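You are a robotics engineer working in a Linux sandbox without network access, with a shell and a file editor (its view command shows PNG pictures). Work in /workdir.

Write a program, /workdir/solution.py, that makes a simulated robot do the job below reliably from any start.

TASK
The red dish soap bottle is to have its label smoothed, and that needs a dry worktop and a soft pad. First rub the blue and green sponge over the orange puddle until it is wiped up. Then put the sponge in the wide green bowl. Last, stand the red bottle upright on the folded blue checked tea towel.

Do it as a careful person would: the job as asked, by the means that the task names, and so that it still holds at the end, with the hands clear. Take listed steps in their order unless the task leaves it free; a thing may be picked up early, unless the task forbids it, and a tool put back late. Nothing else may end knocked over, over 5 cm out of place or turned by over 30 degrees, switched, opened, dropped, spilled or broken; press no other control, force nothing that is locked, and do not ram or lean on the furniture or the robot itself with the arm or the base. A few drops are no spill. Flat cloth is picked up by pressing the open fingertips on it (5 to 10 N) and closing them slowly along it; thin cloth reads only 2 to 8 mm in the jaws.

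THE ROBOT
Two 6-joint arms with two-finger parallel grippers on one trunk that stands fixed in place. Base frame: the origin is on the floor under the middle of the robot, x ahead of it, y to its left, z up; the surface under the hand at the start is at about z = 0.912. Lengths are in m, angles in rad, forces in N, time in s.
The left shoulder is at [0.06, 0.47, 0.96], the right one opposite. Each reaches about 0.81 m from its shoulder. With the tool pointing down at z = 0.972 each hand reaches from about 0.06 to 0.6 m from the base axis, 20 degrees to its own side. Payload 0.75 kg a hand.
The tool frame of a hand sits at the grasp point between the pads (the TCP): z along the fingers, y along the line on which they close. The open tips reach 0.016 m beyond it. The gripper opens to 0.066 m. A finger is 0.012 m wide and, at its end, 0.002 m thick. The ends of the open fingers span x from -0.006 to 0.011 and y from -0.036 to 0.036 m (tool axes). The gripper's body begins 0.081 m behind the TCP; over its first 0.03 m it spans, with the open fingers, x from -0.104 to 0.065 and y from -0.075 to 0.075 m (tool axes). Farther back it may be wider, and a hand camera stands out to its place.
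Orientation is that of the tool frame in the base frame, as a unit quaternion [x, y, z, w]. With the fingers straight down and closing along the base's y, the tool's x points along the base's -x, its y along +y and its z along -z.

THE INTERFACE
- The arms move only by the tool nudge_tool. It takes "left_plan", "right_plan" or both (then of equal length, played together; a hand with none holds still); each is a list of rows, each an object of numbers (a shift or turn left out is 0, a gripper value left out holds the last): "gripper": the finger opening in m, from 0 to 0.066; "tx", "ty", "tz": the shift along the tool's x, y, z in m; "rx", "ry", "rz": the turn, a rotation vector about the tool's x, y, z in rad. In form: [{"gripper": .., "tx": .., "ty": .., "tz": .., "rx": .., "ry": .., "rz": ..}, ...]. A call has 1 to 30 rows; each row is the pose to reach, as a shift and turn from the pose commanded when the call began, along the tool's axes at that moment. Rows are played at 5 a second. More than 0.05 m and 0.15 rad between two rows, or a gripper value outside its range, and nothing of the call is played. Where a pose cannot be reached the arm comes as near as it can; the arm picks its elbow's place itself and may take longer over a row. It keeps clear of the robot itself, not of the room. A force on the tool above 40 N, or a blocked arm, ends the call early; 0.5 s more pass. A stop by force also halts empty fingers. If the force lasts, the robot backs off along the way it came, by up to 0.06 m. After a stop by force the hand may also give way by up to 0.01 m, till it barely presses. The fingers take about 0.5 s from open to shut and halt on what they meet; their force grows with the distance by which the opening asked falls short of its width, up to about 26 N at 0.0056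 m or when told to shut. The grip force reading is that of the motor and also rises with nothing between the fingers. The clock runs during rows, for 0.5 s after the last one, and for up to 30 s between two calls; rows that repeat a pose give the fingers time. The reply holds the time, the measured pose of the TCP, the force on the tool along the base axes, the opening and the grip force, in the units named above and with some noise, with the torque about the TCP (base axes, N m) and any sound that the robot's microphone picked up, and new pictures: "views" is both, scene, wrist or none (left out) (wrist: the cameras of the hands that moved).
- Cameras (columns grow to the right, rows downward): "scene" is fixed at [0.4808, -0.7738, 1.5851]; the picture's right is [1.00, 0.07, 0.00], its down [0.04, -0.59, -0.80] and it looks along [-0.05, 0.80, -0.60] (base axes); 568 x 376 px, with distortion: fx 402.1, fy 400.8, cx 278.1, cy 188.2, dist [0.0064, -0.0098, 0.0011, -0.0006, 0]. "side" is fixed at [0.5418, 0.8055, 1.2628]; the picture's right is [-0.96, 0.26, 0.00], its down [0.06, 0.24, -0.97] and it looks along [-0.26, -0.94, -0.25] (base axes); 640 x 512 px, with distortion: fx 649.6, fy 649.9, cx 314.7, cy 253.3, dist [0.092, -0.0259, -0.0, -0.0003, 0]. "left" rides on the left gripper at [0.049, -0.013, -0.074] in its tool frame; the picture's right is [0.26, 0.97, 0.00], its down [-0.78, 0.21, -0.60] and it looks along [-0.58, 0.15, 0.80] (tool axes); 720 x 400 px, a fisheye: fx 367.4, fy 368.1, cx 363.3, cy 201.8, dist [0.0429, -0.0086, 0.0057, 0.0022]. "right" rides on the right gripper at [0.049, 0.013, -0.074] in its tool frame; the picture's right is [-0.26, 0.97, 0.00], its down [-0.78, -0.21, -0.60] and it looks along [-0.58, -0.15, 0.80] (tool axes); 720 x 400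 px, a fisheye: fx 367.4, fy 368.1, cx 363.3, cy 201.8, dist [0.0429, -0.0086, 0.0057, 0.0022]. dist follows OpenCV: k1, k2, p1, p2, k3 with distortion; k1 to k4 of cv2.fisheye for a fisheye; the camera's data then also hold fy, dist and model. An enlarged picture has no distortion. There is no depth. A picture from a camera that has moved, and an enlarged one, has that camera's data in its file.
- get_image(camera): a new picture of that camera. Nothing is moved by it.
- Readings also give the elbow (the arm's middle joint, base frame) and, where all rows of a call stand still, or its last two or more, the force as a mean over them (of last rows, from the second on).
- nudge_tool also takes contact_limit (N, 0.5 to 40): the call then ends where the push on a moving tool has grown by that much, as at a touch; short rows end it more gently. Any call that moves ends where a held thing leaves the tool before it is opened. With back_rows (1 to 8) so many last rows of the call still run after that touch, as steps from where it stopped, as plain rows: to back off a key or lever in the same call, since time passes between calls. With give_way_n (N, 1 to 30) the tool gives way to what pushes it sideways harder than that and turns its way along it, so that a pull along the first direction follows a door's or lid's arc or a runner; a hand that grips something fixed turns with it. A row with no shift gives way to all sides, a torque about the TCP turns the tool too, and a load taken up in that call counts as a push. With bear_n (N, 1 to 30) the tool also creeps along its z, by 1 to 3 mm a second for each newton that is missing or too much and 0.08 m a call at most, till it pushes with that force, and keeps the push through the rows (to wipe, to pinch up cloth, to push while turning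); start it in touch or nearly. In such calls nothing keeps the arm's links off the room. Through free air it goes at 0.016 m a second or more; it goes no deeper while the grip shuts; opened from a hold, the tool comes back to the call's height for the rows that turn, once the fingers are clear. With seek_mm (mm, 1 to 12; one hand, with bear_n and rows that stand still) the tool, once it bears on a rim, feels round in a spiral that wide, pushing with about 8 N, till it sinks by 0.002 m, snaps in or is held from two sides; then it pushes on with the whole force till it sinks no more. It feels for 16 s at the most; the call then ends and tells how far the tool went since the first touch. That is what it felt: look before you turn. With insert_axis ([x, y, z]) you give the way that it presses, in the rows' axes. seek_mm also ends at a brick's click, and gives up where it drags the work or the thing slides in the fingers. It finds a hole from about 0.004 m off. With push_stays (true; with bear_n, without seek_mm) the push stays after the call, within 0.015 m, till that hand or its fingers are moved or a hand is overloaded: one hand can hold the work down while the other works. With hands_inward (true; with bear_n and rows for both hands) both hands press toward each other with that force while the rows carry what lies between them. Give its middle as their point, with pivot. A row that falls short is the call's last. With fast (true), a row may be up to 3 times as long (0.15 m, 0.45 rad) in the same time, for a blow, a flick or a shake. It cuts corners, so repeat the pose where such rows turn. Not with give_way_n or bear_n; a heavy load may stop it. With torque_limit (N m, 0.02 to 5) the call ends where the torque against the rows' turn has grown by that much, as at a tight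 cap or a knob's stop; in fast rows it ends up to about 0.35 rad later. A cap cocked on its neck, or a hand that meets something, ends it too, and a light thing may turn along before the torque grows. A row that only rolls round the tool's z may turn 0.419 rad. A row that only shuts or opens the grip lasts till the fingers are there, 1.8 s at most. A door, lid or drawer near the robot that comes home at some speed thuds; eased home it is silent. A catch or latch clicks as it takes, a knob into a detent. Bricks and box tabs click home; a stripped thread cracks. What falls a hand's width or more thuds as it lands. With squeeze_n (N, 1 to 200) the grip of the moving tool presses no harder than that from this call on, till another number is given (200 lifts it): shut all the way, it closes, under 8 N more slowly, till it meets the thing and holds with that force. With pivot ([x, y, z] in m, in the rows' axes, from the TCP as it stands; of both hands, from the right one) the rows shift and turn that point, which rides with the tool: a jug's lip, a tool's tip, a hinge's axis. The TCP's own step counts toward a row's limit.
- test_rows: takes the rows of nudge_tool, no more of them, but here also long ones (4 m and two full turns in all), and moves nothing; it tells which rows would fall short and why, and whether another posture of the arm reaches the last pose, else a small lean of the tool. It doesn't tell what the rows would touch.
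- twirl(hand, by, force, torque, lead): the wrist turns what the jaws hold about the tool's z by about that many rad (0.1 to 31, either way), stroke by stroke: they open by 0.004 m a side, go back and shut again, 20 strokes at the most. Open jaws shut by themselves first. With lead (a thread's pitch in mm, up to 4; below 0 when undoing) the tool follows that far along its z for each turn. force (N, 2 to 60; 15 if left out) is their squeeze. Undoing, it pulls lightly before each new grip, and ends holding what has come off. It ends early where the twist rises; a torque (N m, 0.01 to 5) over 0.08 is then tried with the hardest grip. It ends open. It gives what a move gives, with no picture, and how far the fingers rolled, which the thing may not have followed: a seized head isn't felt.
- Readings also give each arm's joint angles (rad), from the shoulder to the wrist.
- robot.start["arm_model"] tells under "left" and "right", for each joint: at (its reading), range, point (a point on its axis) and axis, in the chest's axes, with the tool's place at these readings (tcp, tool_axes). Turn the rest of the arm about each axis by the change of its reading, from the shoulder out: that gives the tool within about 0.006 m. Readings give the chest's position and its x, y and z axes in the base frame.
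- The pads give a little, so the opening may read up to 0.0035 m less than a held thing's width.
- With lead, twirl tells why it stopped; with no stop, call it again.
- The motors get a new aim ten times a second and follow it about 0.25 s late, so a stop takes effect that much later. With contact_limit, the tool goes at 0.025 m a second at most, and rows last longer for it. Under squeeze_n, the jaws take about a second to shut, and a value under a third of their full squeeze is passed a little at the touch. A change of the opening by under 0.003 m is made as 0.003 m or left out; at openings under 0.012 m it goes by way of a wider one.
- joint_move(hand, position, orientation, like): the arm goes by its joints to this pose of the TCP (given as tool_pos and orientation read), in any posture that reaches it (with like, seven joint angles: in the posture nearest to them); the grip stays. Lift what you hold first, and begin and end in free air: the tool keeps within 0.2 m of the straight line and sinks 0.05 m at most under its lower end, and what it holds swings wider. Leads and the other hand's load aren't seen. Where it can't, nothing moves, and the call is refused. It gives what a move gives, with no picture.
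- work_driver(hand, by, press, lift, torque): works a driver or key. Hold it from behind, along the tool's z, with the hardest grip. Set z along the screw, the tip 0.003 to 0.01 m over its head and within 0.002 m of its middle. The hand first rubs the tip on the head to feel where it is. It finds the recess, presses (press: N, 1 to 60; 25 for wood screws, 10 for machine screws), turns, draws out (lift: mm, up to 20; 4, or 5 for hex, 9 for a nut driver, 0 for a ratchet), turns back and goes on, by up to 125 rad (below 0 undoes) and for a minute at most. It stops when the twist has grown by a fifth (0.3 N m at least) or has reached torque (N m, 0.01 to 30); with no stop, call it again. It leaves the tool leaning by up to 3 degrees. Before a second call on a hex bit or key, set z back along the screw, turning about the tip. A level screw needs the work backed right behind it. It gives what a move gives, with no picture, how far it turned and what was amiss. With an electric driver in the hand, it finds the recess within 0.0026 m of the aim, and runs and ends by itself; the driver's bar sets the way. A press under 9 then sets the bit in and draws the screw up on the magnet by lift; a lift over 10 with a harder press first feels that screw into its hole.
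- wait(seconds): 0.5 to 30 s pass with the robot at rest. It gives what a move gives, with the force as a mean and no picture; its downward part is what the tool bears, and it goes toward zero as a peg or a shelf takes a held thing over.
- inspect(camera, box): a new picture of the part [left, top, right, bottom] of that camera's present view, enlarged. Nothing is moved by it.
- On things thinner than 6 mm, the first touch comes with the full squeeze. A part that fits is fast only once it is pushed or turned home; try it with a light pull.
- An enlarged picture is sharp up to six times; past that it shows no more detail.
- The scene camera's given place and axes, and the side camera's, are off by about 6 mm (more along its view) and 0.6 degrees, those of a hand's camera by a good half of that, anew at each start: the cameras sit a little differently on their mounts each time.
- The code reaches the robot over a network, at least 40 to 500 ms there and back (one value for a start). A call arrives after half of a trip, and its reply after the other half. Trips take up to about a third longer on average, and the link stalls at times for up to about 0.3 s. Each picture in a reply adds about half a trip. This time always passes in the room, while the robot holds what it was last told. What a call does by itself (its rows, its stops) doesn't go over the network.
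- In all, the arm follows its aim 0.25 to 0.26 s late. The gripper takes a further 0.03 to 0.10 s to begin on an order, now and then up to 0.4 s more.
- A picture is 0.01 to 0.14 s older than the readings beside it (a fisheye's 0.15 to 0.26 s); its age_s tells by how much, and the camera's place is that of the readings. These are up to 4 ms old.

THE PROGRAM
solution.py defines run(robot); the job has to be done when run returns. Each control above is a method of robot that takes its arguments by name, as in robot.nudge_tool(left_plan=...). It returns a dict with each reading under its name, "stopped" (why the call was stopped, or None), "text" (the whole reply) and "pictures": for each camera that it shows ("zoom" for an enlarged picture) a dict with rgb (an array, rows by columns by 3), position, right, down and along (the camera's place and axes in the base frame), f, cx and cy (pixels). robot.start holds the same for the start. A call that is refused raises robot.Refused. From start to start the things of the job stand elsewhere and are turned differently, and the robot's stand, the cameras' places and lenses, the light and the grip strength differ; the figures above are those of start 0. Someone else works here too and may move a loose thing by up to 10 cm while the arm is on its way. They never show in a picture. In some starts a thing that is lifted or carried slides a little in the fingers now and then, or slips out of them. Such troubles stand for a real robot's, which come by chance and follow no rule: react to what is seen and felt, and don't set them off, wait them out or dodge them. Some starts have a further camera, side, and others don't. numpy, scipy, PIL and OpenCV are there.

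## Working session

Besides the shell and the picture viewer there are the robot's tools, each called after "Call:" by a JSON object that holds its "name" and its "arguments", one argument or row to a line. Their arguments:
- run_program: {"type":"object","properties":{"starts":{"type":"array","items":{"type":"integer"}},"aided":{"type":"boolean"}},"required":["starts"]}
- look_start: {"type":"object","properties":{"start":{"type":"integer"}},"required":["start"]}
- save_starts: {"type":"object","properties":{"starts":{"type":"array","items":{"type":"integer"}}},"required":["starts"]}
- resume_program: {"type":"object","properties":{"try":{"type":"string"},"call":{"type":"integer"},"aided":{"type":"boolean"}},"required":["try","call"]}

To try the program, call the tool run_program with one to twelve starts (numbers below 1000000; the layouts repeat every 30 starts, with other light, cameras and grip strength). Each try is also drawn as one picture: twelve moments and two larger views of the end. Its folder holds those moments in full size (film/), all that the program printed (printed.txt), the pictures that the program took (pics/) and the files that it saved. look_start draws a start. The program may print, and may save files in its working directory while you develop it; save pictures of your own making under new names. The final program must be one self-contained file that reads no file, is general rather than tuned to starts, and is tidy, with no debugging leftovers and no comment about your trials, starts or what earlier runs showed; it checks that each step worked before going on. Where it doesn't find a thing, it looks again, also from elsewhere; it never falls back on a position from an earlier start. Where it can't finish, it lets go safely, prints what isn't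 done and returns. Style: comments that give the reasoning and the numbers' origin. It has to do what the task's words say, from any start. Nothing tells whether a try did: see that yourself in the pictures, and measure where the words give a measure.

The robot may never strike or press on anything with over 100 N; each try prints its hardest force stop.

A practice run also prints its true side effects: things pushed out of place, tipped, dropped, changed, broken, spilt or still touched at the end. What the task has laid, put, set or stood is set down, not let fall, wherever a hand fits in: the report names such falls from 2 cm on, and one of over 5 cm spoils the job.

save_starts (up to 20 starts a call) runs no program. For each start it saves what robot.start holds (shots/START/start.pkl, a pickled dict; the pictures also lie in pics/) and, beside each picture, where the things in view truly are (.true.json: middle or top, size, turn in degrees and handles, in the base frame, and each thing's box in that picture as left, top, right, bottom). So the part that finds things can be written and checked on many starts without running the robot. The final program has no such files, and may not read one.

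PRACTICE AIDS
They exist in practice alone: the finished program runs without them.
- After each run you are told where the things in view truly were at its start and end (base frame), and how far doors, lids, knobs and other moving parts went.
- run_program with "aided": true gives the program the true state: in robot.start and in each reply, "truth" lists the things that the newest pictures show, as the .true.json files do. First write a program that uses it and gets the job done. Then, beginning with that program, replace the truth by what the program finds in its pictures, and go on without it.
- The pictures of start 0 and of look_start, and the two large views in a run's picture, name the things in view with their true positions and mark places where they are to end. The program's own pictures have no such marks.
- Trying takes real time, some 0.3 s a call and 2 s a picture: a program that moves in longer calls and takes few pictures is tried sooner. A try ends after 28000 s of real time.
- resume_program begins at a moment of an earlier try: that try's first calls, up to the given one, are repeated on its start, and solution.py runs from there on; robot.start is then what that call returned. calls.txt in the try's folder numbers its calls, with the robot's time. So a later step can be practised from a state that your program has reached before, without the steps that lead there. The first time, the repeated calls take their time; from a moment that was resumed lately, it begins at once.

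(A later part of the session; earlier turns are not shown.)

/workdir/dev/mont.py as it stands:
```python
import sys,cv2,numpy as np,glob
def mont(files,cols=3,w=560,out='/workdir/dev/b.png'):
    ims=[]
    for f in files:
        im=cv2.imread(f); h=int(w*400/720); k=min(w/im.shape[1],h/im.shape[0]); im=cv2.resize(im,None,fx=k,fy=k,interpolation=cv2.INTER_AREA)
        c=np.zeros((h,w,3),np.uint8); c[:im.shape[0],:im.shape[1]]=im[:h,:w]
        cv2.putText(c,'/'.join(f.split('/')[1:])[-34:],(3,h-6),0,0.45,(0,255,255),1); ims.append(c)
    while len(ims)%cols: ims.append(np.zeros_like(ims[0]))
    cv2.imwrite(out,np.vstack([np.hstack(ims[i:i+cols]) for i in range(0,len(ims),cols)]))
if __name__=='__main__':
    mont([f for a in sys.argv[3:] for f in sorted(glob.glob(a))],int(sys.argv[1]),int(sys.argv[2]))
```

View /workdir/dev/b1.png

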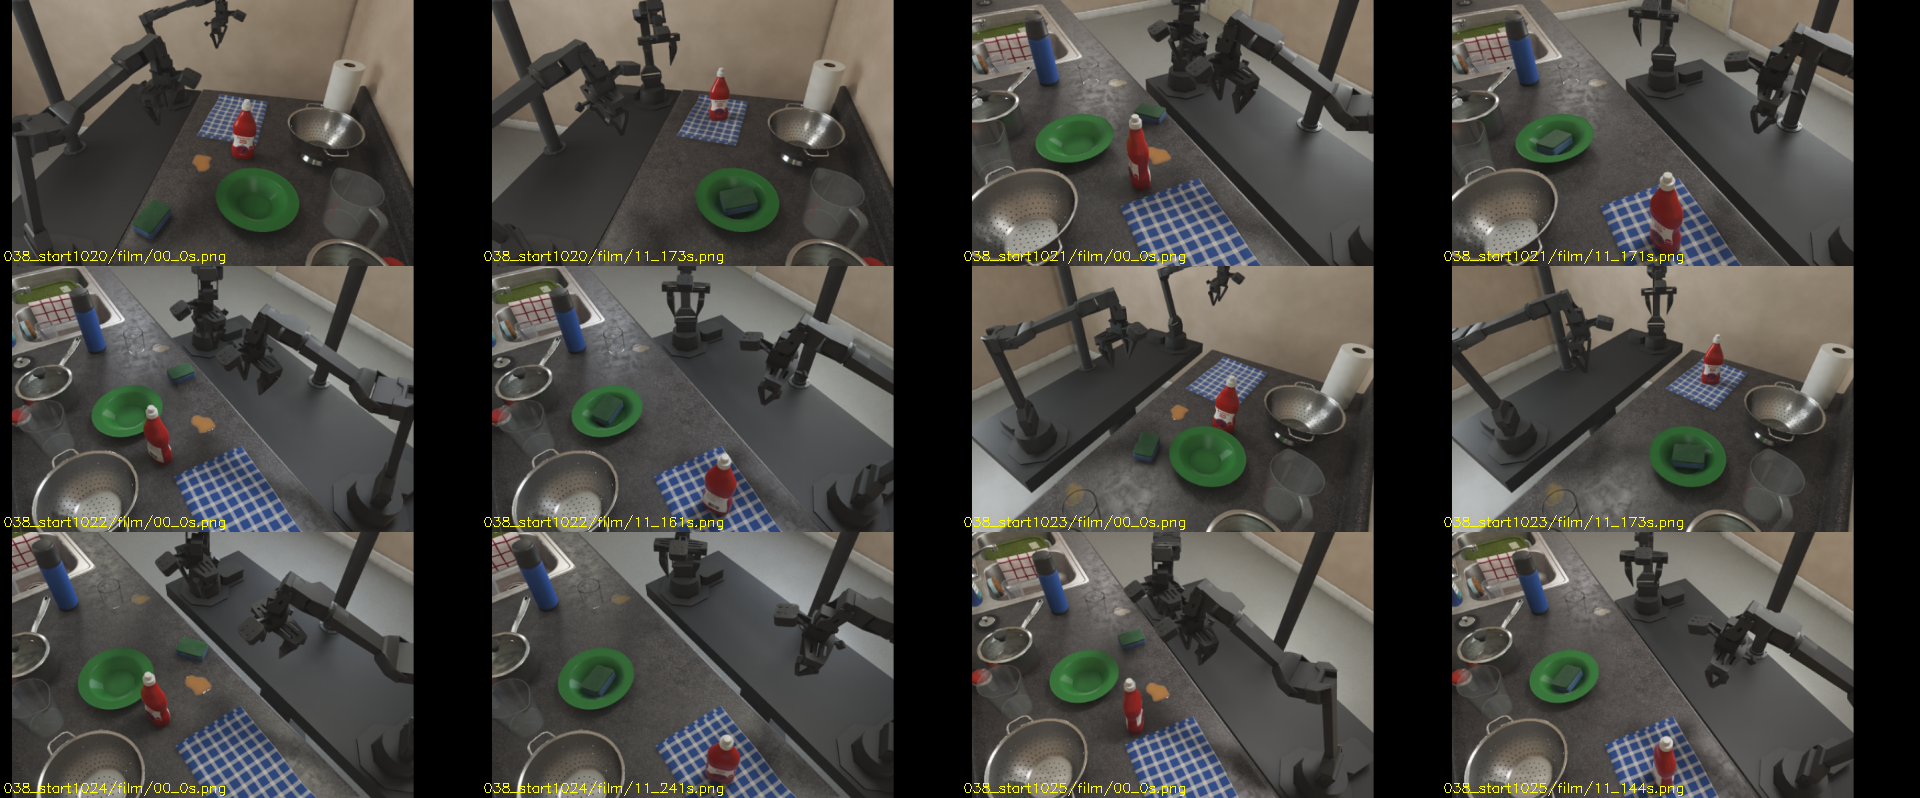

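View /workdir/dev/b2.png

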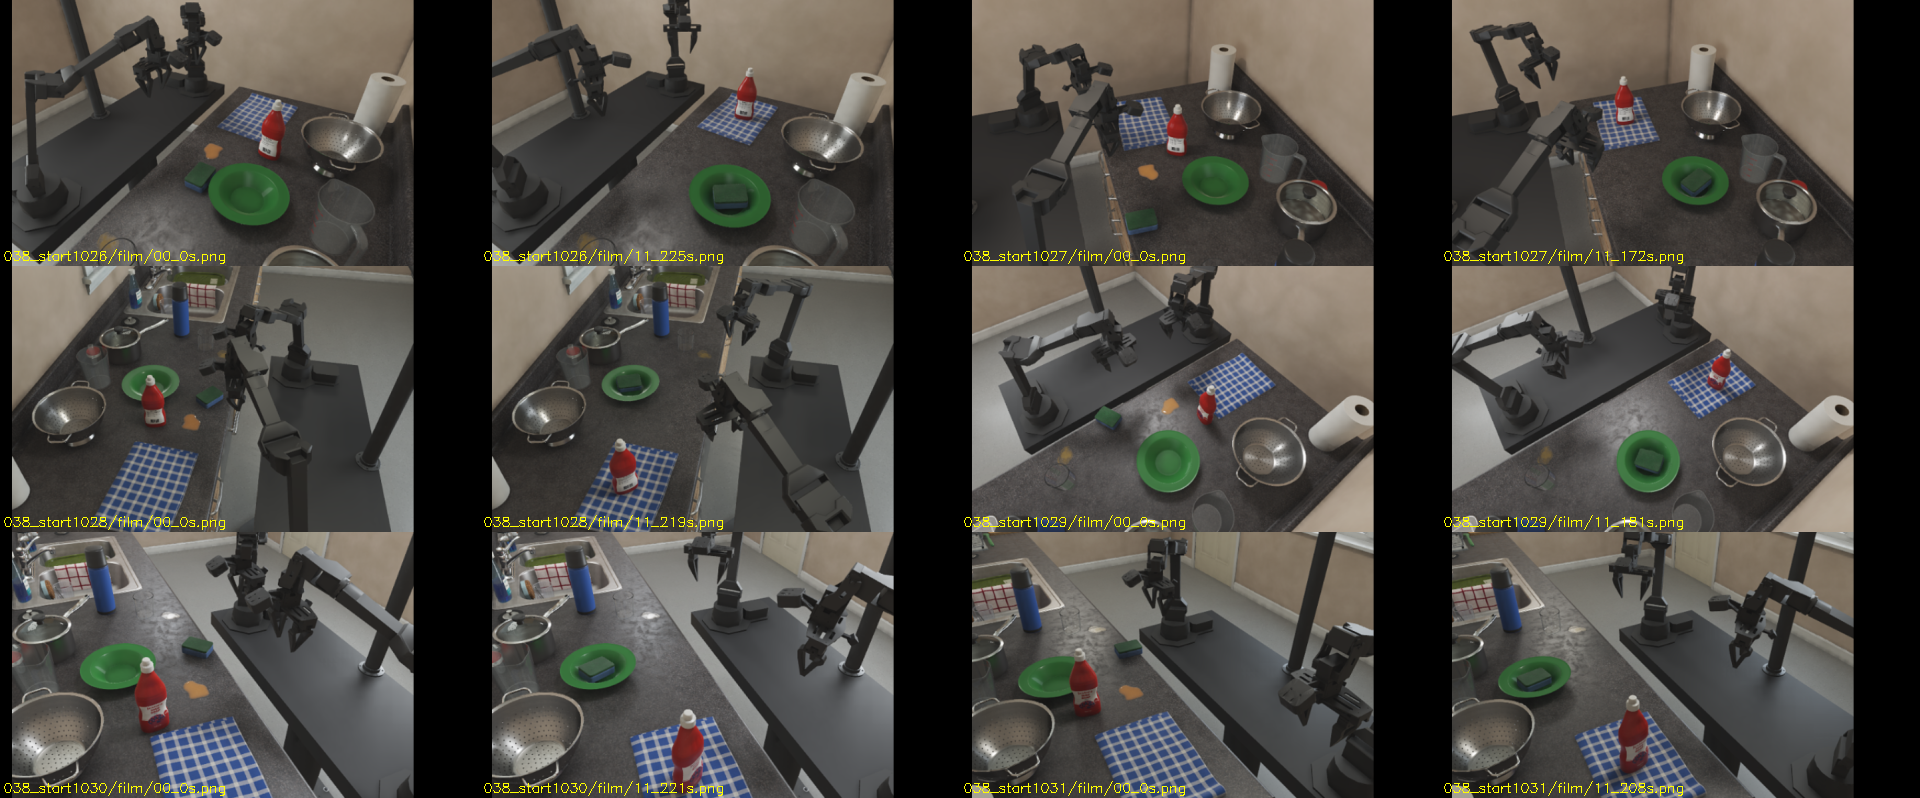

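Call:
{"name": "run_program", "arguments": {
  "starts": [2022,2023,2024,2025,2026,2027,2028,2029,2030,2031,2032,2033]
}}

```text
start 2022: the program ran to its end; ended at 144 s after 90 calls; force stops 0; side effects: none; picture: runs/039_start2022/film.png
truly, at the start (base frame, m): block sponge middle [0.332, -0.173, 0.928]; pasta bowl middle [0.6, -0.2, 0.934], turned -90.0 degrees; dish soap squeeze bottle middle [0.554, 0.042, 1.024], turned -16.0 degrees; tea towel middle [0.468, 0.25, 0.915], its own corners [[0.343, 0.092, 0.913], [0.348, 0.093, 0.915], [0.347, 0.1, 0.916], [0.347, 0.105, 0.918]], 26% lying open; dishwasher program dial middle [0.285, -0.395, 0.795], turned to 0.0 degrees (shut 0.0, open 240.0)
truly, at the end (base frame, m): block sponge middle [0.602, -0.206, 0.938]; pasta bowl middle [0.6, -0.2, 0.934], turned -90.0 degrees; dish soap squeeze bottle middle [0.471, 0.248, 1.027], turned -6.0 degrees; tea towel middle [0.468, 0.25, 0.915], its own corners [[0.343, 0.092, 0.913], [0.348, 0.093, 0.915], [0.347, 0.1, 0.916], [0.347, 0.105, 0.918]], 26% lying open; dishwasher program dial middle [0.285, -0.395, 0.795], turned to 0.0 degrees (shut 0.0, open 240.0); tumbler middle [0.44, -0.54, 0.958], turned -90.0 degrees
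truly, parts that move: dishwasher program dial turns from 0 (shut) to 240 (open) degrees: 0 at the start, 0 to 0 on the way, 0 at the end; top left unit drawer slides from 0 (shut) to 600 (open) mm: 0 at the start, 0 to 0 on the way, 0 at the end; dishwasher power button slides from 0 (shut) to 2 (open) mm: -0 at the start, -0 to -0 on the way, -0 at the end; second left unit drawer slides from 0 (shut) to 600 (open) mm: 0 at the start, 0 to 0 on the way, 0 at the end; dial turns from 0 (shut) to 355 (open) degrees: 0 at the start, 0 to 0 on the way, 0 at the end
Done: the puddle is wiped up, the sponge is in the bowl, and the bottle stands on the towel.

start 2023: the program ran to its end; ended at 198 s after 117 calls; force stops 0; side effects: none; picture: runs/039_start2023/film.png
truly, at the start (base frame, m): block sponge middle [0.32, -0.2, 0.928]; pasta bowl middle [0.6, -0.2, 0.934], turned -90.0 degrees; dish soap squeeze bottle middle [0.59, -0.007, 1.024], turned -167.0 degrees; tea towel middle [0.468, 0.25, 0.915], its own corners [[0.343, 0.092, 0.913], [0.348, 0.093, 0.915], [0.347, 0.1, 0.916], [0.347, 0.105, 0.918]], 26% lying open
truly, at the end (base frame, m): block sponge middle [0.602, -0.201, 0.937]; pasta bowl middle [0.6, -0.2, 0.934], turned -90.0 degrees; dish soap squeeze bottle middle [0.471, 0.251, 1.027], turned -138.0 degrees; tea towel middle [0.468, 0.25, 0.915], its own corners [[0.343, 0.092, 0.913], [0.348, 0.093, 0.915], [0.347, 0.1, 0.916], [0.347, 0.105, 0.918]], 26% lying open; dishwasher program dial middle [0.285, -0.395, 0.795], turned to 0.0 degrees (shut 0.0, open 240.0); tumbler middle [0.44, -0.54, 0.958], turned -90.0 degrees
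truly, parts that move: dishwasher program dial turns from 0 (shut) to 240 (open) degrees: 0 at the start, 0 to 0 on the way, 0 at the end; top left unit drawer slides from 0 (shut) to 600 (open) mm: 0 at the start, 0 to 0 on the way, 0 at the end; dishwasher power button slides from 0 (shut) to 2 (open) mm: -0 at the start, -0 to -0 on the way, -0 at the end; second left unit drawer slides from 0 (shut) to 600 (open) mm: 0 at the start, 0 to 0 on the way, 0 at the end; dial turns from 0 (shut) to 355 (open) degrees: 0 at the start, 0 to 0 on the way, 0 at the end
Done: the puddle is wiped up, the sponge is in the bowl, and the bottle stands on the towel.

start 2024: the program ran to its end; ended at 193 s after 126 calls; force stops 0; side effects: none; picture: runs/039_start2024/film.png
truly, at the start (base frame, m): block sponge middle [0.412, -0.336, 0.928]; pasta bowl middle [0.6, -0.2, 0.934], turned -90.0 degrees; dish soap squeeze bottle middle [0.531, -0.03, 1.024], turned 100.0 degrees; tea towel middle [0.468, 0.25, 0.915], its own corners [[0.343, 0.092, 0.913], [0.348, 0.093, 0.915], [0.347, 0.1, 0.916], [0.347, 0.105, 0.918]], 26% lying open; dishwasher program dial middle [0.285, -0.395, 0.795], turned to 0.0 degrees (shut 0.0, open 240.0); tumbler middle [0.44, -0.54, 0.958], turned -90.0 degrees
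truly, at the end (base frame, m): block sponge middle [0.598, -0.201, 0.936]; pasta bowl middle [0.6, -0.2, 0.934], turned -90.0 degrees; dish soap squeeze bottle middle [0.476, 0.246, 1.027], turned 122.0 degrees; tea towel middle [0.468, 0.25, 0.915], its own corners [[0.343, 0.092, 0.913], [0.348, 0.093, 0.915], [0.347, 0.1, 0.916], [0.347, 0.105, 0.918]], 26% lying open; dishwasher program dial middle [0.285, -0.395, 0.795], turned to 0.0 degrees (shut 0.0, open 240.0); tumbler middle [0.44, -0.54, 0.958], turned -90.0 degrees
truly, parts that move: dishwasher program dial turns from 0 (shut) to 240 (open) degrees: 0 at the start, 0 to 0 on the way, 0 at the end; top left unit drawer slides from 0 (shut) to 600 (open) mm: 0 at the start, 0 to 0 on the way, 0 at the end; second left unit drawer slides from 0 (shut) to 600 (open) mm: 0 at the start, 0 to 0 on the way, 0 at the end; dial turns from 0 (shut) to 355 (open) degrees: 0 at the start, 0 to 0 on the way, 0 at the end
Done: the puddle is wiped up, the sponge is in the bowl, and the bottle stands on the towel.

start 2025: the program ran to its end; ended at 170 s after 116 calls; force stops 0; side effects: none; picture: runs/039_start2025/film.png
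truly, at the start (base frame, m): block sponge middle [0.341, -0.272, 0.928]; pasta bowl middle [0.6, -0.2, 0.934], turned -90.0 degrees; dish soap squeeze bottle middle [0.591, -0.001, 1.024], turned 16.0 degrees; tea towel middle [0.468, 0.25, 0.915], its own corners [[0.343, 0.092, 0.913], [0.348, 0.093, 0.915], [0.347, 0.1, 0.916], [0.347, 0.105, 0.918]], 26% lying open; tumbler middle [0.44, -0.54, 0.958], turned -90.0 degrees
truly, at the end (base frame, m): block sponge middle [0.602, -0.199, 0.937]; pasta bowl middle [0.6, -0.2, 0.934], turned -90.0 degrees; dish soap squeeze bottle middle [0.474, 0.25, 1.027], turned 48.0 degrees; tea towel middle [0.468, 0.25, 0.915], its own corners [[0.343, 0.092, 0.913], [0.348, 0.093, 0.915], [0.347, 0.1, 0.916], [0.347, 0.105, 0.918]], 26% lying open; dishwasher program dial middle [0.285, -0.395, 0.795], turned to 0.0 degrees (shut 0.0, open 240.0); tumbler middle [0.44, -0.54, 0.958], turned -90.0 degrees
truly, parts that move: top left unit drawer slides from 0 (shut) to 600 (open) mm: 0 at the start, 0 to 0 on the way, 0 at the end; dishwasher program dial turns from 0 (shut) to 240 (open) degrees: 0 at the start, 0 to 0 on the way, 0 at the end; second left unit drawer slides from 0 (shut) to 600 (open) mm: 0 at the start, 0 to 0 on the way, 0 at the end; dial turns from 0 (shut) to 355 (open) degrees: 0 at the start, 0 to 0 on the way, 0 at the end
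Done: the puddle is wiped up, the sponge is in the bowl, and the bottle stands on the towel.

start 2026: the program ran to its end; ended at 183 s after 124 calls; force stops 0; side effects: none; picture: runs/039_start2026/film.png
truly, at the start (base frame, m): block sponge middle [0.324, -0.193, 0.928]; pasta bowl middle [0.6, -0.2, 0.934], turned -90.0 degrees; dish soap squeeze bottle middle [0.527, -0.031, 1.024], turned 84.0 degrees; tea towel middle [0.468, 0.25, 0.915], its own corners [[0.343, 0.092, 0.913], [0.348, 0.093, 0.915], [0.347, 0.1, 0.916], [0.347, 0.105, 0.918]], 26% lying open; dishwasher power button middle [0.294, -0.335, 0.789], slid to -0.0 (shut 0.0, open 0.002); dishwasher program dial middle [0.285, -0.395, 0.795], turned to 0.0 degrees (shut 0.0, open 240.0)
truly, at the end (base frame, m): block sponge middle [0.602, -0.207, 0.938]; pasta bowl middle [0.6, -0.2, 0.934], turned -90.0 degrees; dish soap squeeze bottle middle [0.473, 0.24, 1.027], turned 109.0 degrees; tea towel middle [0.468, 0.25, 0.915], its own corners [[0.343, 0.092, 0.913], [0.348, 0.093, 0.915], [0.347, 0.1, 0.916], [0.347, 0.105, 0.918]], 26% lying open; dishwasher power button middle [0.294, -0.335, 0.789], slid to -0.0 (shut 0.0, open 0.002); dishwasher program dial middle [0.285, -0.395, 0.795], turned to 0.0 degrees (shut 0.0, open 240.0); tumbler middle [0.44, -0.54, 0.958], turned -90.0 degrees
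truly, parts that move: dishwasher power button slides from 0 (shut) to 2 (open) mm: -0 at the start, -0 to -0 on the way, -0 at the end; dishwasher program dial turns from 0 (shut) to 240 (open) degrees: 0 at the start, 0 to 0 on the way, 0 at the end; top left unit drawer slides from 0 (shut) to 600 (open) mm: 0 at the start, 0 to 0 on the way, 0 at the end; second left unit drawer slides from 0 (shut) to 600 (open) mm: 0 at the start, 0 to 0 on the way, 0 at the end
Done: the puddle is wiped up, the sponge is in the bowl, and the bottle stands on the towel.

start 2027: the program ran to its end; ended at 151 s after 104 calls; force stops 0; side effects: none; picture: runs/039_start2027/film.png
truly, at the start (base frame, m): block sponge middle [0.34, -0.215, 0.928]; pasta bowl middle [0.55, -0.15, 0.934], turned -90.0 degrees; dish soap squeeze bottle middle [0.452, 0.037, 1.024], turned -91.0 degrees; tea towel middle [0.418, 0.3, 0.915], its own corners [[0.293, 0.142, 0.913], [0.298, 0.143, 0.915], [0.297, 0.15, 0.916], [0.297, 0.155, 0.918]], 26% lying open; tumbler middle [0.39, -0.49, 0.958], turned -90.0 degrees
truly, at the end (base frame, m): block sponge middle [0.552, -0.137, 0.942]; pasta bowl middle [0.55, -0.15, 0.934], turned -90.0 degrees; dish soap squeeze bottle middle [0.439, 0.303, 1.027], turned -67.0 degrees; tea towel middle [0.418, 0.3, 0.915], its own corners [[0.293, 0.142, 0.913], [0.298, 0.143, 0.915], [0.297, 0.15, 0.916], [0.297, 0.155, 0.918]], 26% lying open; tumbler middle [0.39, -0.49, 0.958], turned -90.0 degrees; dishwasher program dial middle [0.235, -0.345, 0.795], turned to 0.0 degrees (shut 0.0, open 240.0)
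truly, parts that move: top left unit drawer slides from 0 (shut) to 600 (open) mm: 0 at the start, 0 to 0 on the way, 0 at the end; second left unit drawer slides from 0 (shut) to 600 (open) mm: 0 at the start, 0 to 0 on the way, 0 at the end; dial turns from 0 (shut) to 355 (open) degrees: 0 at the start, 0 to 0 on the way, 0 at the end; dishwasher program dial turns from 0 (shut) to 240 (open) degrees: 0 at the start, 0 to 0 on the way, 0 at the end
Done: the puddle is wiped up, the sponge is in the bowl, and the bottle stands on the towel.

start 2028: the program ran to its end; ended at 171 s after 98 calls; force stops 0; side effects: none; picture: runs/039_start2028/film.png
truly, at the start (base frame, m): block sponge middle [0.423, -0.119, 0.928]; pasta bowl middle [0.65, -0.15, 0.934], turned -90.0 degrees; dish soap squeeze bottle middle [0.589, 0.045, 1.024], turned 41.0 degrees; tea towel middle [0.518, 0.3, 0.915], its own corners [[0.393, 0.142, 0.913], [0.398, 0.143, 0.915], [0.397, 0.15, 0.916], [0.397, 0.155, 0.918]], 26% lying open; dishwasher power button middle [0.344, -0.285, 0.789], slid to -0.0 (shut 0.0, open 0.002); dishwasher program dial middle [0.335, -0.345, 0.795], turned to 0.0 degrees (shut 0.0, open 240.0)
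truly, at the end (base frame, m): block sponge middle [0.653, -0.148, 0.937]; pasta bowl middle [0.65, -0.15, 0.934], turned -90.0 degrees; dish soap squeeze bottle middle [0.529, 0.301, 1.027], turned 60.0 degrees; tea towel middle [0.518, 0.3, 0.915], its own corners [[0.393, 0.142, 0.913], [0.398, 0.143, 0.915], [0.397, 0.15, 0.916], [0.397, 0.155, 0.918]], 26% lying open; dishwasher power button middle [0.344, -0.285, 0.789], slid to -0.0 (shut 0.0, open 0.002); dishwasher program dial middle [0.335, -0.345, 0.795], turned to 0.0 degrees (shut 0.0, open 240.0); tumbler middle [0.49, -0.49, 0.958], turned -90.0 degrees
truly, parts that move: dishwasher power button slides from 0 (shut) to 2 (open) mm: -0 at the start, -0 to -0 on the way, -0 at the end; dishwasher program dial turns from 0 (shut) to 240 (open) degrees: 0 at the start, 0 to 0 on the way, 0 at the end; top left unit drawer slides from 0 (shut) to 600 (open) mm: 0 at the start, 0 to 0 on the way, 0 at the end; second left unit drawer slides from 0 (shut) to 600 (open) mm: 0 at the start, 0 to 0 on the way, 0 at the end; dial turns from 0 (shut) to 355 (open) degrees: 0 at the start, 0 to 0 on the way, 0 at the end
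Done: the puddle is wiped up, the sponge is in the bowl, and the bottle stands on the towel.

start 2029: the program ran to its end; ended at 152 s after 119 calls; force stops 0; side effects: none; picture: runs/039_start2029/film.png
truly, at the start (base frame, m): block sponge middle [0.348, -0.195, 0.928]; pasta bowl middle [0.55, -0.15, 0.934], turned -90.0 degrees; dish soap squeeze bottle middle [0.491, 0.084, 1.024], turned -81.0 degrees; tea towel middle [0.418, 0.3, 0.915], its own corners [[0.293, 0.142, 0.913], [0.298, 0.143, 0.915], [0.297, 0.15, 0.916], [0.297, 0.155, 0.918]], 26% lying open; tumbler middle [0.39, -0.49, 0.958], turned -90.0 degrees
truly, at the end (base frame, m): block sponge middle [0.553, -0.153, 0.937]; pasta bowl middle [0.55, -0.15, 0.934], turned -90.0 degrees; dish soap squeeze bottle middle [0.424, 0.298, 1.027], turned -64.0 degrees; tea towel middle [0.418, 0.3, 0.915], its own corners [[0.293, 0.142, 0.913], [0.298, 0.143, 0.915], [0.297, 0.15, 0.916], [0.297, 0.155, 0.918]], 26% lying open; tumbler middle [0.39, -0.49, 0.958], turned -90.0 degrees; dishwasher program dial middle [0.235, -0.345, 0.795], turned to 0.0 degrees (shut 0.0, open 240.0)
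truly, parts that move: top left unit drawer slides from 0 (shut) to 600 (open) mm: 0 at the start, 0 to 0 on the way, 0 at the end; dishwasher program dial turns from 0 (shut) to 240 (open) degrees: 0 at the start, 0 to 0 on the way, 0 at the end; second left unit drawer slides from 0 (shut) to 600 (open) mm: 0 at the start, 0 to 0 on the way, 0 at the end; dial turns from 0 (shut) to 355 (open) degrees: 0 at the start, 0 to 0 on the way, 0 at the end
Done: the puddle is wiped up, the sponge is in the bowl, and the bottle stands on the towel.

start 2030: the program ran to its end; ended at 169 s after 114 calls; force stops 0; side effects: none; picture: runs/039_start2030/film.png
truly, at the start (base frame, m): block sponge middle [0.368, -0.282, 0.928]; pasta bowl middle [0.6, -0.2, 0.934], turned -90.0 degrees; dish soap squeeze bottle middle [0.553, -0.02, 1.024], turned 177.0 degrees; tea towel middle [0.468, 0.25, 0.915], its own corners [[0.343, 0.092, 0.913], [0.348, 0.093, 0.915], [0.347, 0.1, 0.916], [0.347, 0.105, 0.918]], 26% lying open; tumbler middle [0.44, -0.54, 0.958], turned -90.0 degrees
truly, at the end (base frame, m): block sponge middle [0.603, -0.201, 0.937]; pasta bowl middle [0.6, -0.2, 0.934], turned -90.0 degrees; dish soap squeeze bottle middle [0.476, 0.248, 1.027], turned -162.0 degrees; tea towel middle [0.468, 0.25, 0.915], its own corners [[0.343, 0.092, 0.913], [0.348, 0.093, 0.915], [0.347, 0.1, 0.916], [0.347, 0.105, 0.918]], 26% lying open; dishwasher program dial middle [0.285, -0.395, 0.795], turned to 0.0 degrees (shut 0.0, open 240.0); tumbler middle [0.44, -0.54, 0.958], turned -90.0 degrees
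truly, parts that move: top left unit drawer slides from 0 (shut) to 600 (open) mm: 0 at the start, 0 to 0 on the way, 0 at the end; dishwasher program dial turns from 0 (shut) to 240 (open) degrees: 0 at the start, 0 to 0 on the way, 0 at the end; second left unit drawer slides from 0 (shut) to 600 (open) mm: 0 at the start, 0 to 0 on the way, 0 at the end; dial turns from 0 (shut) to 355 (open) degrees: 0 at the start, 0 to 0 on the way, 0 at the end
Done: the puddle is wiped up, the sponge is in the bowl, and the bottle stands on the towel.

start 2031: the program ran to its end; ended at 228 s after 143 calls; force stops 0; side effects: none; picture: runs/039_start2031/film.png
truly, at the start (base frame, m): block sponge middle [0.433, -0.231, 0.928]; pasta bowl middle [0.65, -0.15, 0.934], turned -90.0 degrees; dish soap squeeze bottle middle [0.629, 0.053, 1.024], turned -40.0 degrees; tea towel middle [0.518, 0.3, 0.915], its own corners [[0.393, 0.142, 0.913], [0.398, 0.143, 0.915], [0.397, 0.15, 0.916], [0.397, 0.155, 0.918]], 26% lying open; dishwasher program dial middle [0.335, -0.345, 0.795], turned to 0.0 degrees (shut 0.0, open 240.0)
truly, at the end (base frame, m): block sponge middle [0.654, -0.162, 0.94]; pasta bowl middle [0.65, -0.15, 0.934], turned -90.0 degrees; dish soap squeeze bottle middle [0.519, 0.299, 1.027], turned -21.0 degrees; tea towel middle [0.518, 0.3, 0.915], its own corners [[0.393, 0.142, 0.913], [0.398, 0.143, 0.915], [0.397, 0.15, 0.916], [0.398, 0.155, 0.918]], 26% lying open; dishwasher program dial middle [0.335, -0.345, 0.795], turned to 0.0 degrees (shut 0.0, open 240.0); tumbler middle [0.49, -0.49, 0.958], turned -90.0 degrees
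truly, parts that move: dishwasher program dial turns from 0 (shut) to 240 (open) degrees: 0 at the start, 0 to 0 on the way, 0 at the end; top left unit drawer slides from 0 (shut) to 600 (open) mm: 0 at the start, 0 to 0 on the way, 0 at the end; second left unit drawer slides from 0 (shut) to 600 (open) mm: 0 at the start, 0 to 0 on the way, 0 at the end; dial turns from 0 (shut) to 355 (open) degrees: 0 at the start, 0 to 0 on the way, 0 at the end
Done: the puddle is wiped up, the sponge is in the bowl, and the bottle stands on the towel.

start 2032: the program ran to its end; ended at 189 s after 122 calls; force stops 0; side effects: none; picture: runs/039_start2032/film.png
truly, at the start (base frame, m): block sponge middle [0.393, -0.292, 0.928]; pasta bowl middle [0.65, -0.2, 0.934], turned -90.0 degrees; dish soap squeeze bottle middle [0.608, 0.008, 1.024], turned -89.0 degrees; tea towel middle [0.518, 0.25, 0.915], its own corners [[0.393, 0.092, 0.913], [0.398, 0.093, 0.915], [0.397, 0.1, 0.916], [0.397, 0.105, 0.918]], 26% lying open; dishwasher program dial middle [0.335, -0.395, 0.795], turned to 0.0 degrees (shut 0.0, open 240.0)
truly, at the end (base frame, m): block sponge middle [0.659, -0.2, 0.939]; pasta bowl middle [0.65, -0.2, 0.934], turned -90.0 degrees; dish soap squeeze bottle middle [0.521, 0.251, 1.027], turned -60.0 degrees; tea towel middle [0.518, 0.25, 0.915], its own corners [[0.393, 0.092, 0.913], [0.398, 0.093, 0.915], [0.397, 0.1, 0.916], [0.397, 0.105, 0.918]], 26% lying open; dishwasher program dial middle [0.335, -0.395, 0.795], turned to 0.0 degrees (shut 0.0, open 240.0); tumbler middle [0.49, -0.54, 0.958], turned -90.0 degrees
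truly, parts that move: dishwasher program dial turns from 0 (shut) to 240 (open) degrees: 0 at the start, 0 to 0 on the way, 0 at the end; top left unit drawer slides from 0 (shut) to 600 (open) mm: 0 at the start, 0 to 0 on the way, 0 at the end; second left unit drawer slides from 0 (shut) to 600 (open) mm: 0 at the start, 0 to 0 on the way, 0 at the end; dial turns from 0 (shut) to 355 (open) degrees: 0 at the start, 0 to 0 on the way, 0 at the end
Done: the puddle is wiped up, the sponge is in the bowl, and the bottle stands on the towel.

start 2033: the program ran to its end; ended at 162 s after 91 calls; force stops 0; side effects: none; picture: runs/039_start2033/film.png
truly, at the start (base frame, m): block sponge middle [0.287, -0.251, 0.928]; pasta bowl middle [0.55, -0.25, 0.934], turned -90.0 degrees; dish soap squeeze bottle middle [0.49, -0.045, 1.024], turned -127.0 degrees; tea towel middle [0.418, 0.2, 0.915], its own corners [[0.293, 0.042, 0.913], [0.298, 0.043, 0.915], [0.297, 0.05, 0.916], [0.297, 0.055, 0.918]], 26% lying open
truly, at the end (base frame, m): block sponge middle [0.557, -0.251, 0.938]; pasta bowl middle [0.55, -0.25, 0.934], turned -90.0 degrees; dish soap squeeze bottle middle [0.427, 0.201, 1.028], turned -112.0 degrees; tea towel middle [0.418, 0.2, 0.915], its own corners [[0.293, 0.042, 0.913], [0.298, 0.043, 0.915], [0.297, 0.05, 0.916], [0.297, 0.055, 0.918]], 26% lying open; dishwasher program dial middle [0.235, -0.445, 0.795], turned to 0.0 degrees (shut 0.0, open 240.0); tumbler middle [0.39, -0.59, 0.958], turned -90.0 degrees
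truly, parts that move: dishwasher program dial turns from 0 (shut) to 240 (open) degrees: 0 at the start, 0 to 0 on the way, 0 at the end; top left unit drawer slides from 0 (shut) to 600 (open) mm: 0 at the start, 0 to 0 on the way, 0 at the end; dishwasher power button slides from 0 (shut) to 2 (open) mm: -0 at the start, -0 to -0 on the way, -0 at the end; second left unit drawer slides from 0 (shut) to 600 (open) mm: 0 at the start, 0 to 0 on the way, 0 at the end; dial turns from 0 (shut) to 355 (open) degrees: 0 at the start, 0 to 0 on the way, 0 at the end
Done: the puddle is wiped up, the sponge is in the bowl, and the bottle stands on the towel.
```

```bash
cd /workdir; f=""; for s in 2022 2023 2024 2025 2026 2027; do f="$f runs/039_start$s/film/00_* runs/039_start$s/film/11_*"; done; python3 dev/mont.py 4 480 $f && cp dev/b.png dev/b1.png; f=""; for s in 2028 2029 2030 2031 2032 2033; do f="$f runs/039_start$s/film/00_* runs/039_start$s/film/11_*"; done; python3 dev/mont.py 4 480 $f && cp dev/b.png dev/b2.png
```

```text
(no output)
```

View /workdir/dev/b1.png

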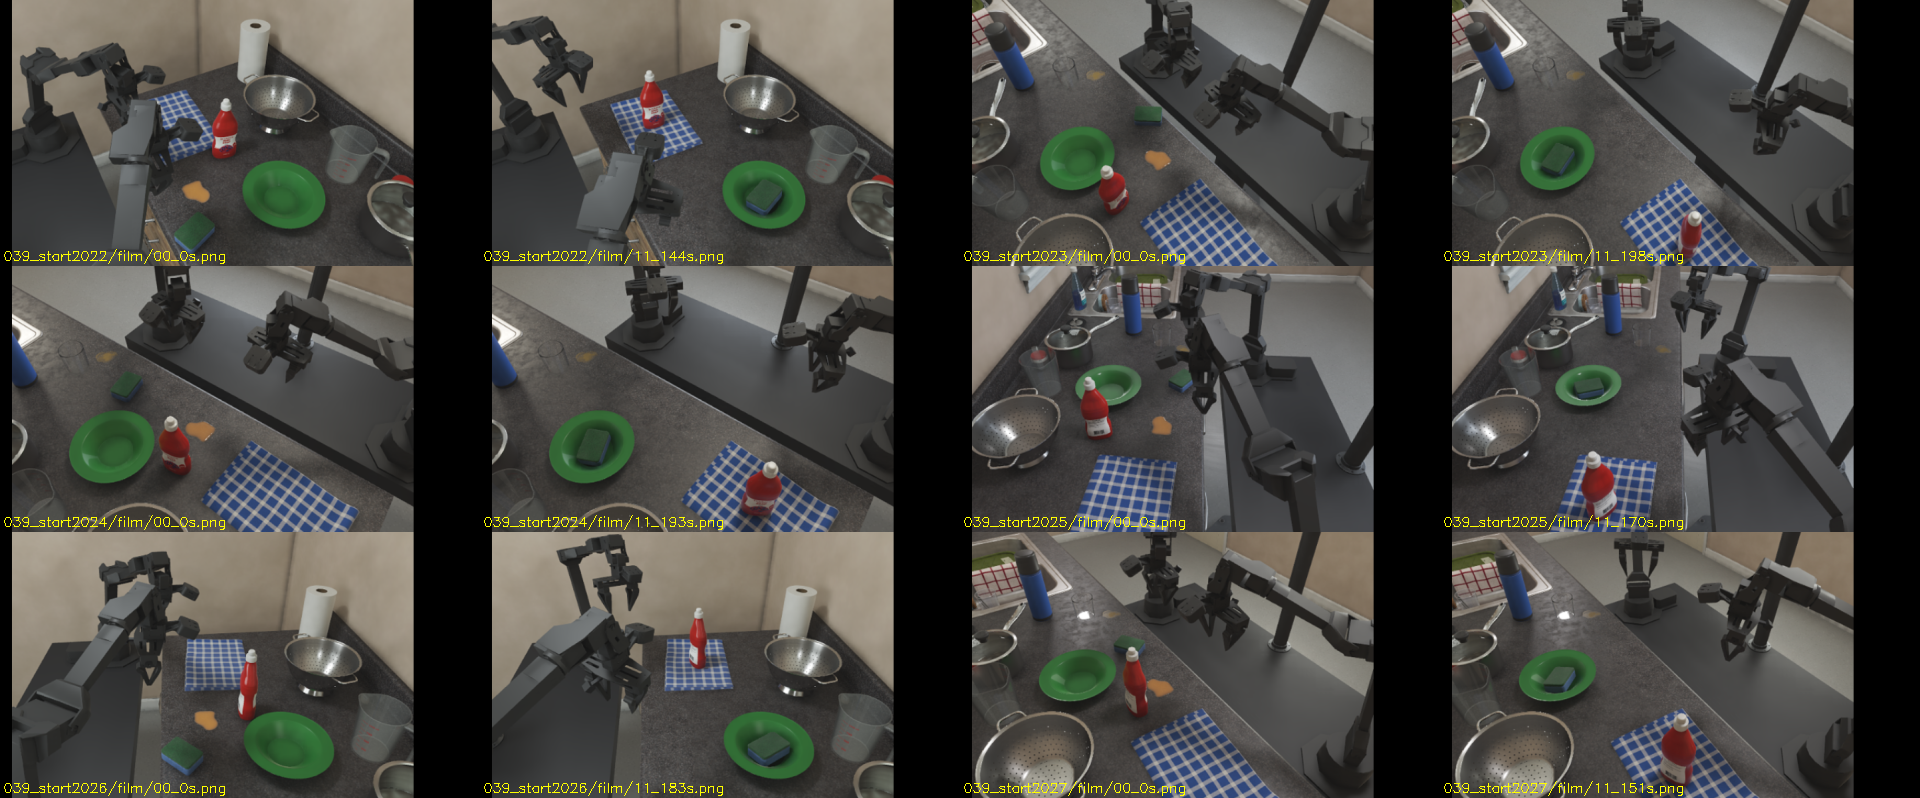

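View /workdir/dev/b2.png

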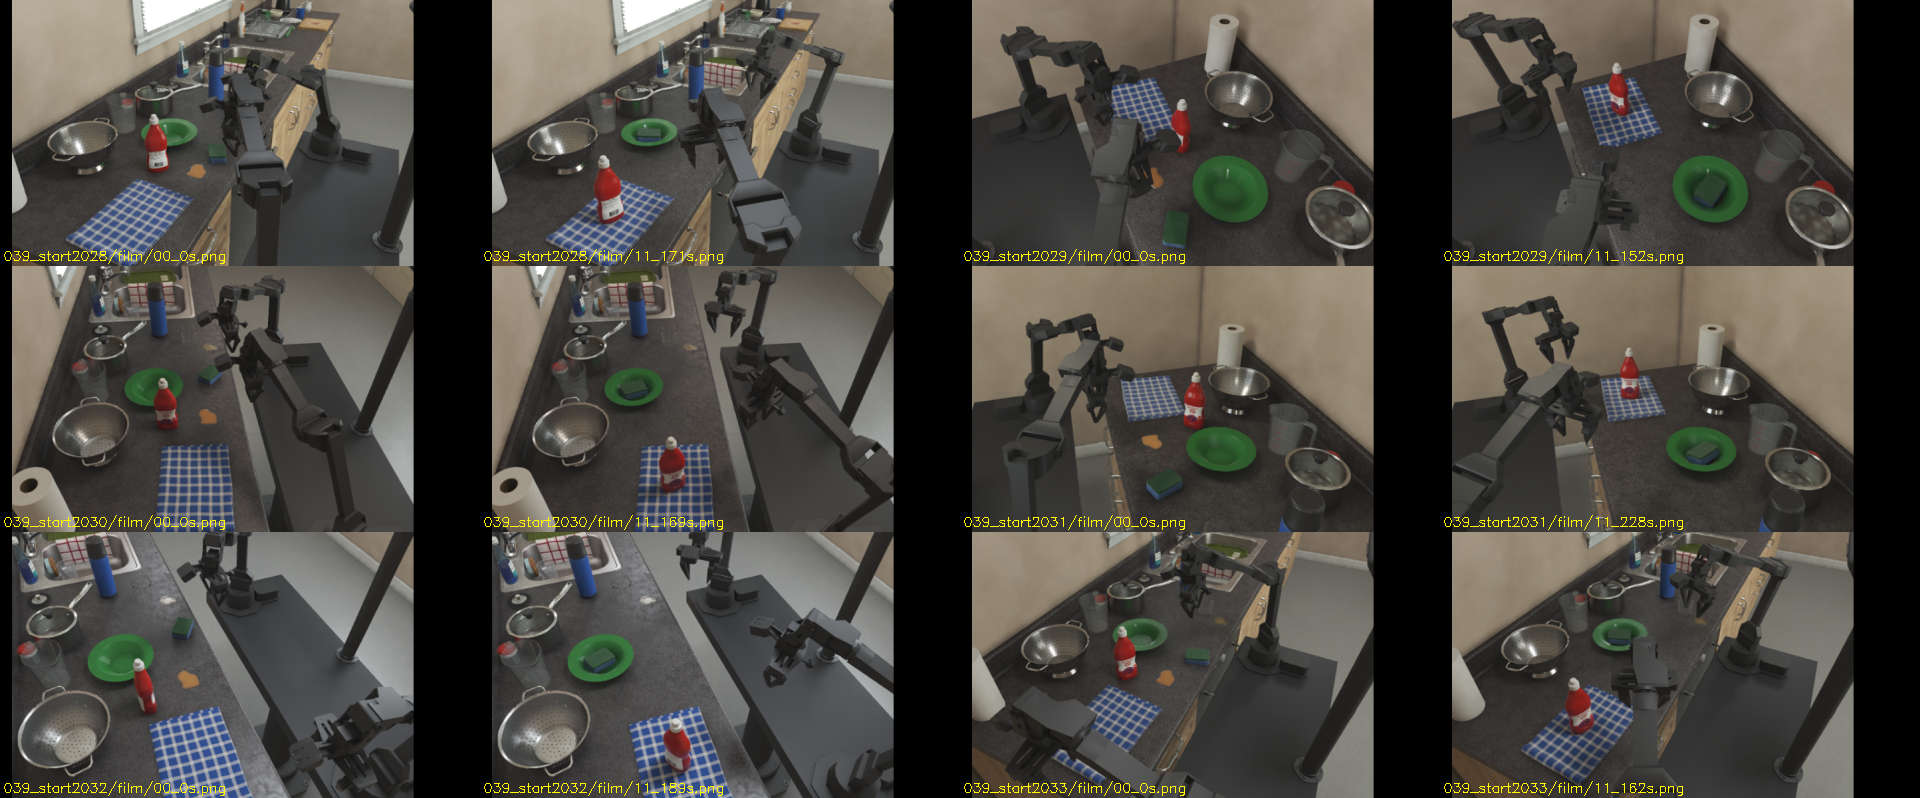

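```bash
cd /workdir && python3 dev/mont.py 4 480 'runs/039_start2022/film/00_*' 'runs/039_start2022/film/0[789]_*' 'runs/039_start2029/film/01_*' 'runs/039_start2029/film/0[789]_*' 'runs/039_start2033/film/00_*' 'runs/039_start2033/film/0[789]_*' && cp dev/b.png dev/b1.png
```

```text
(no output)
```

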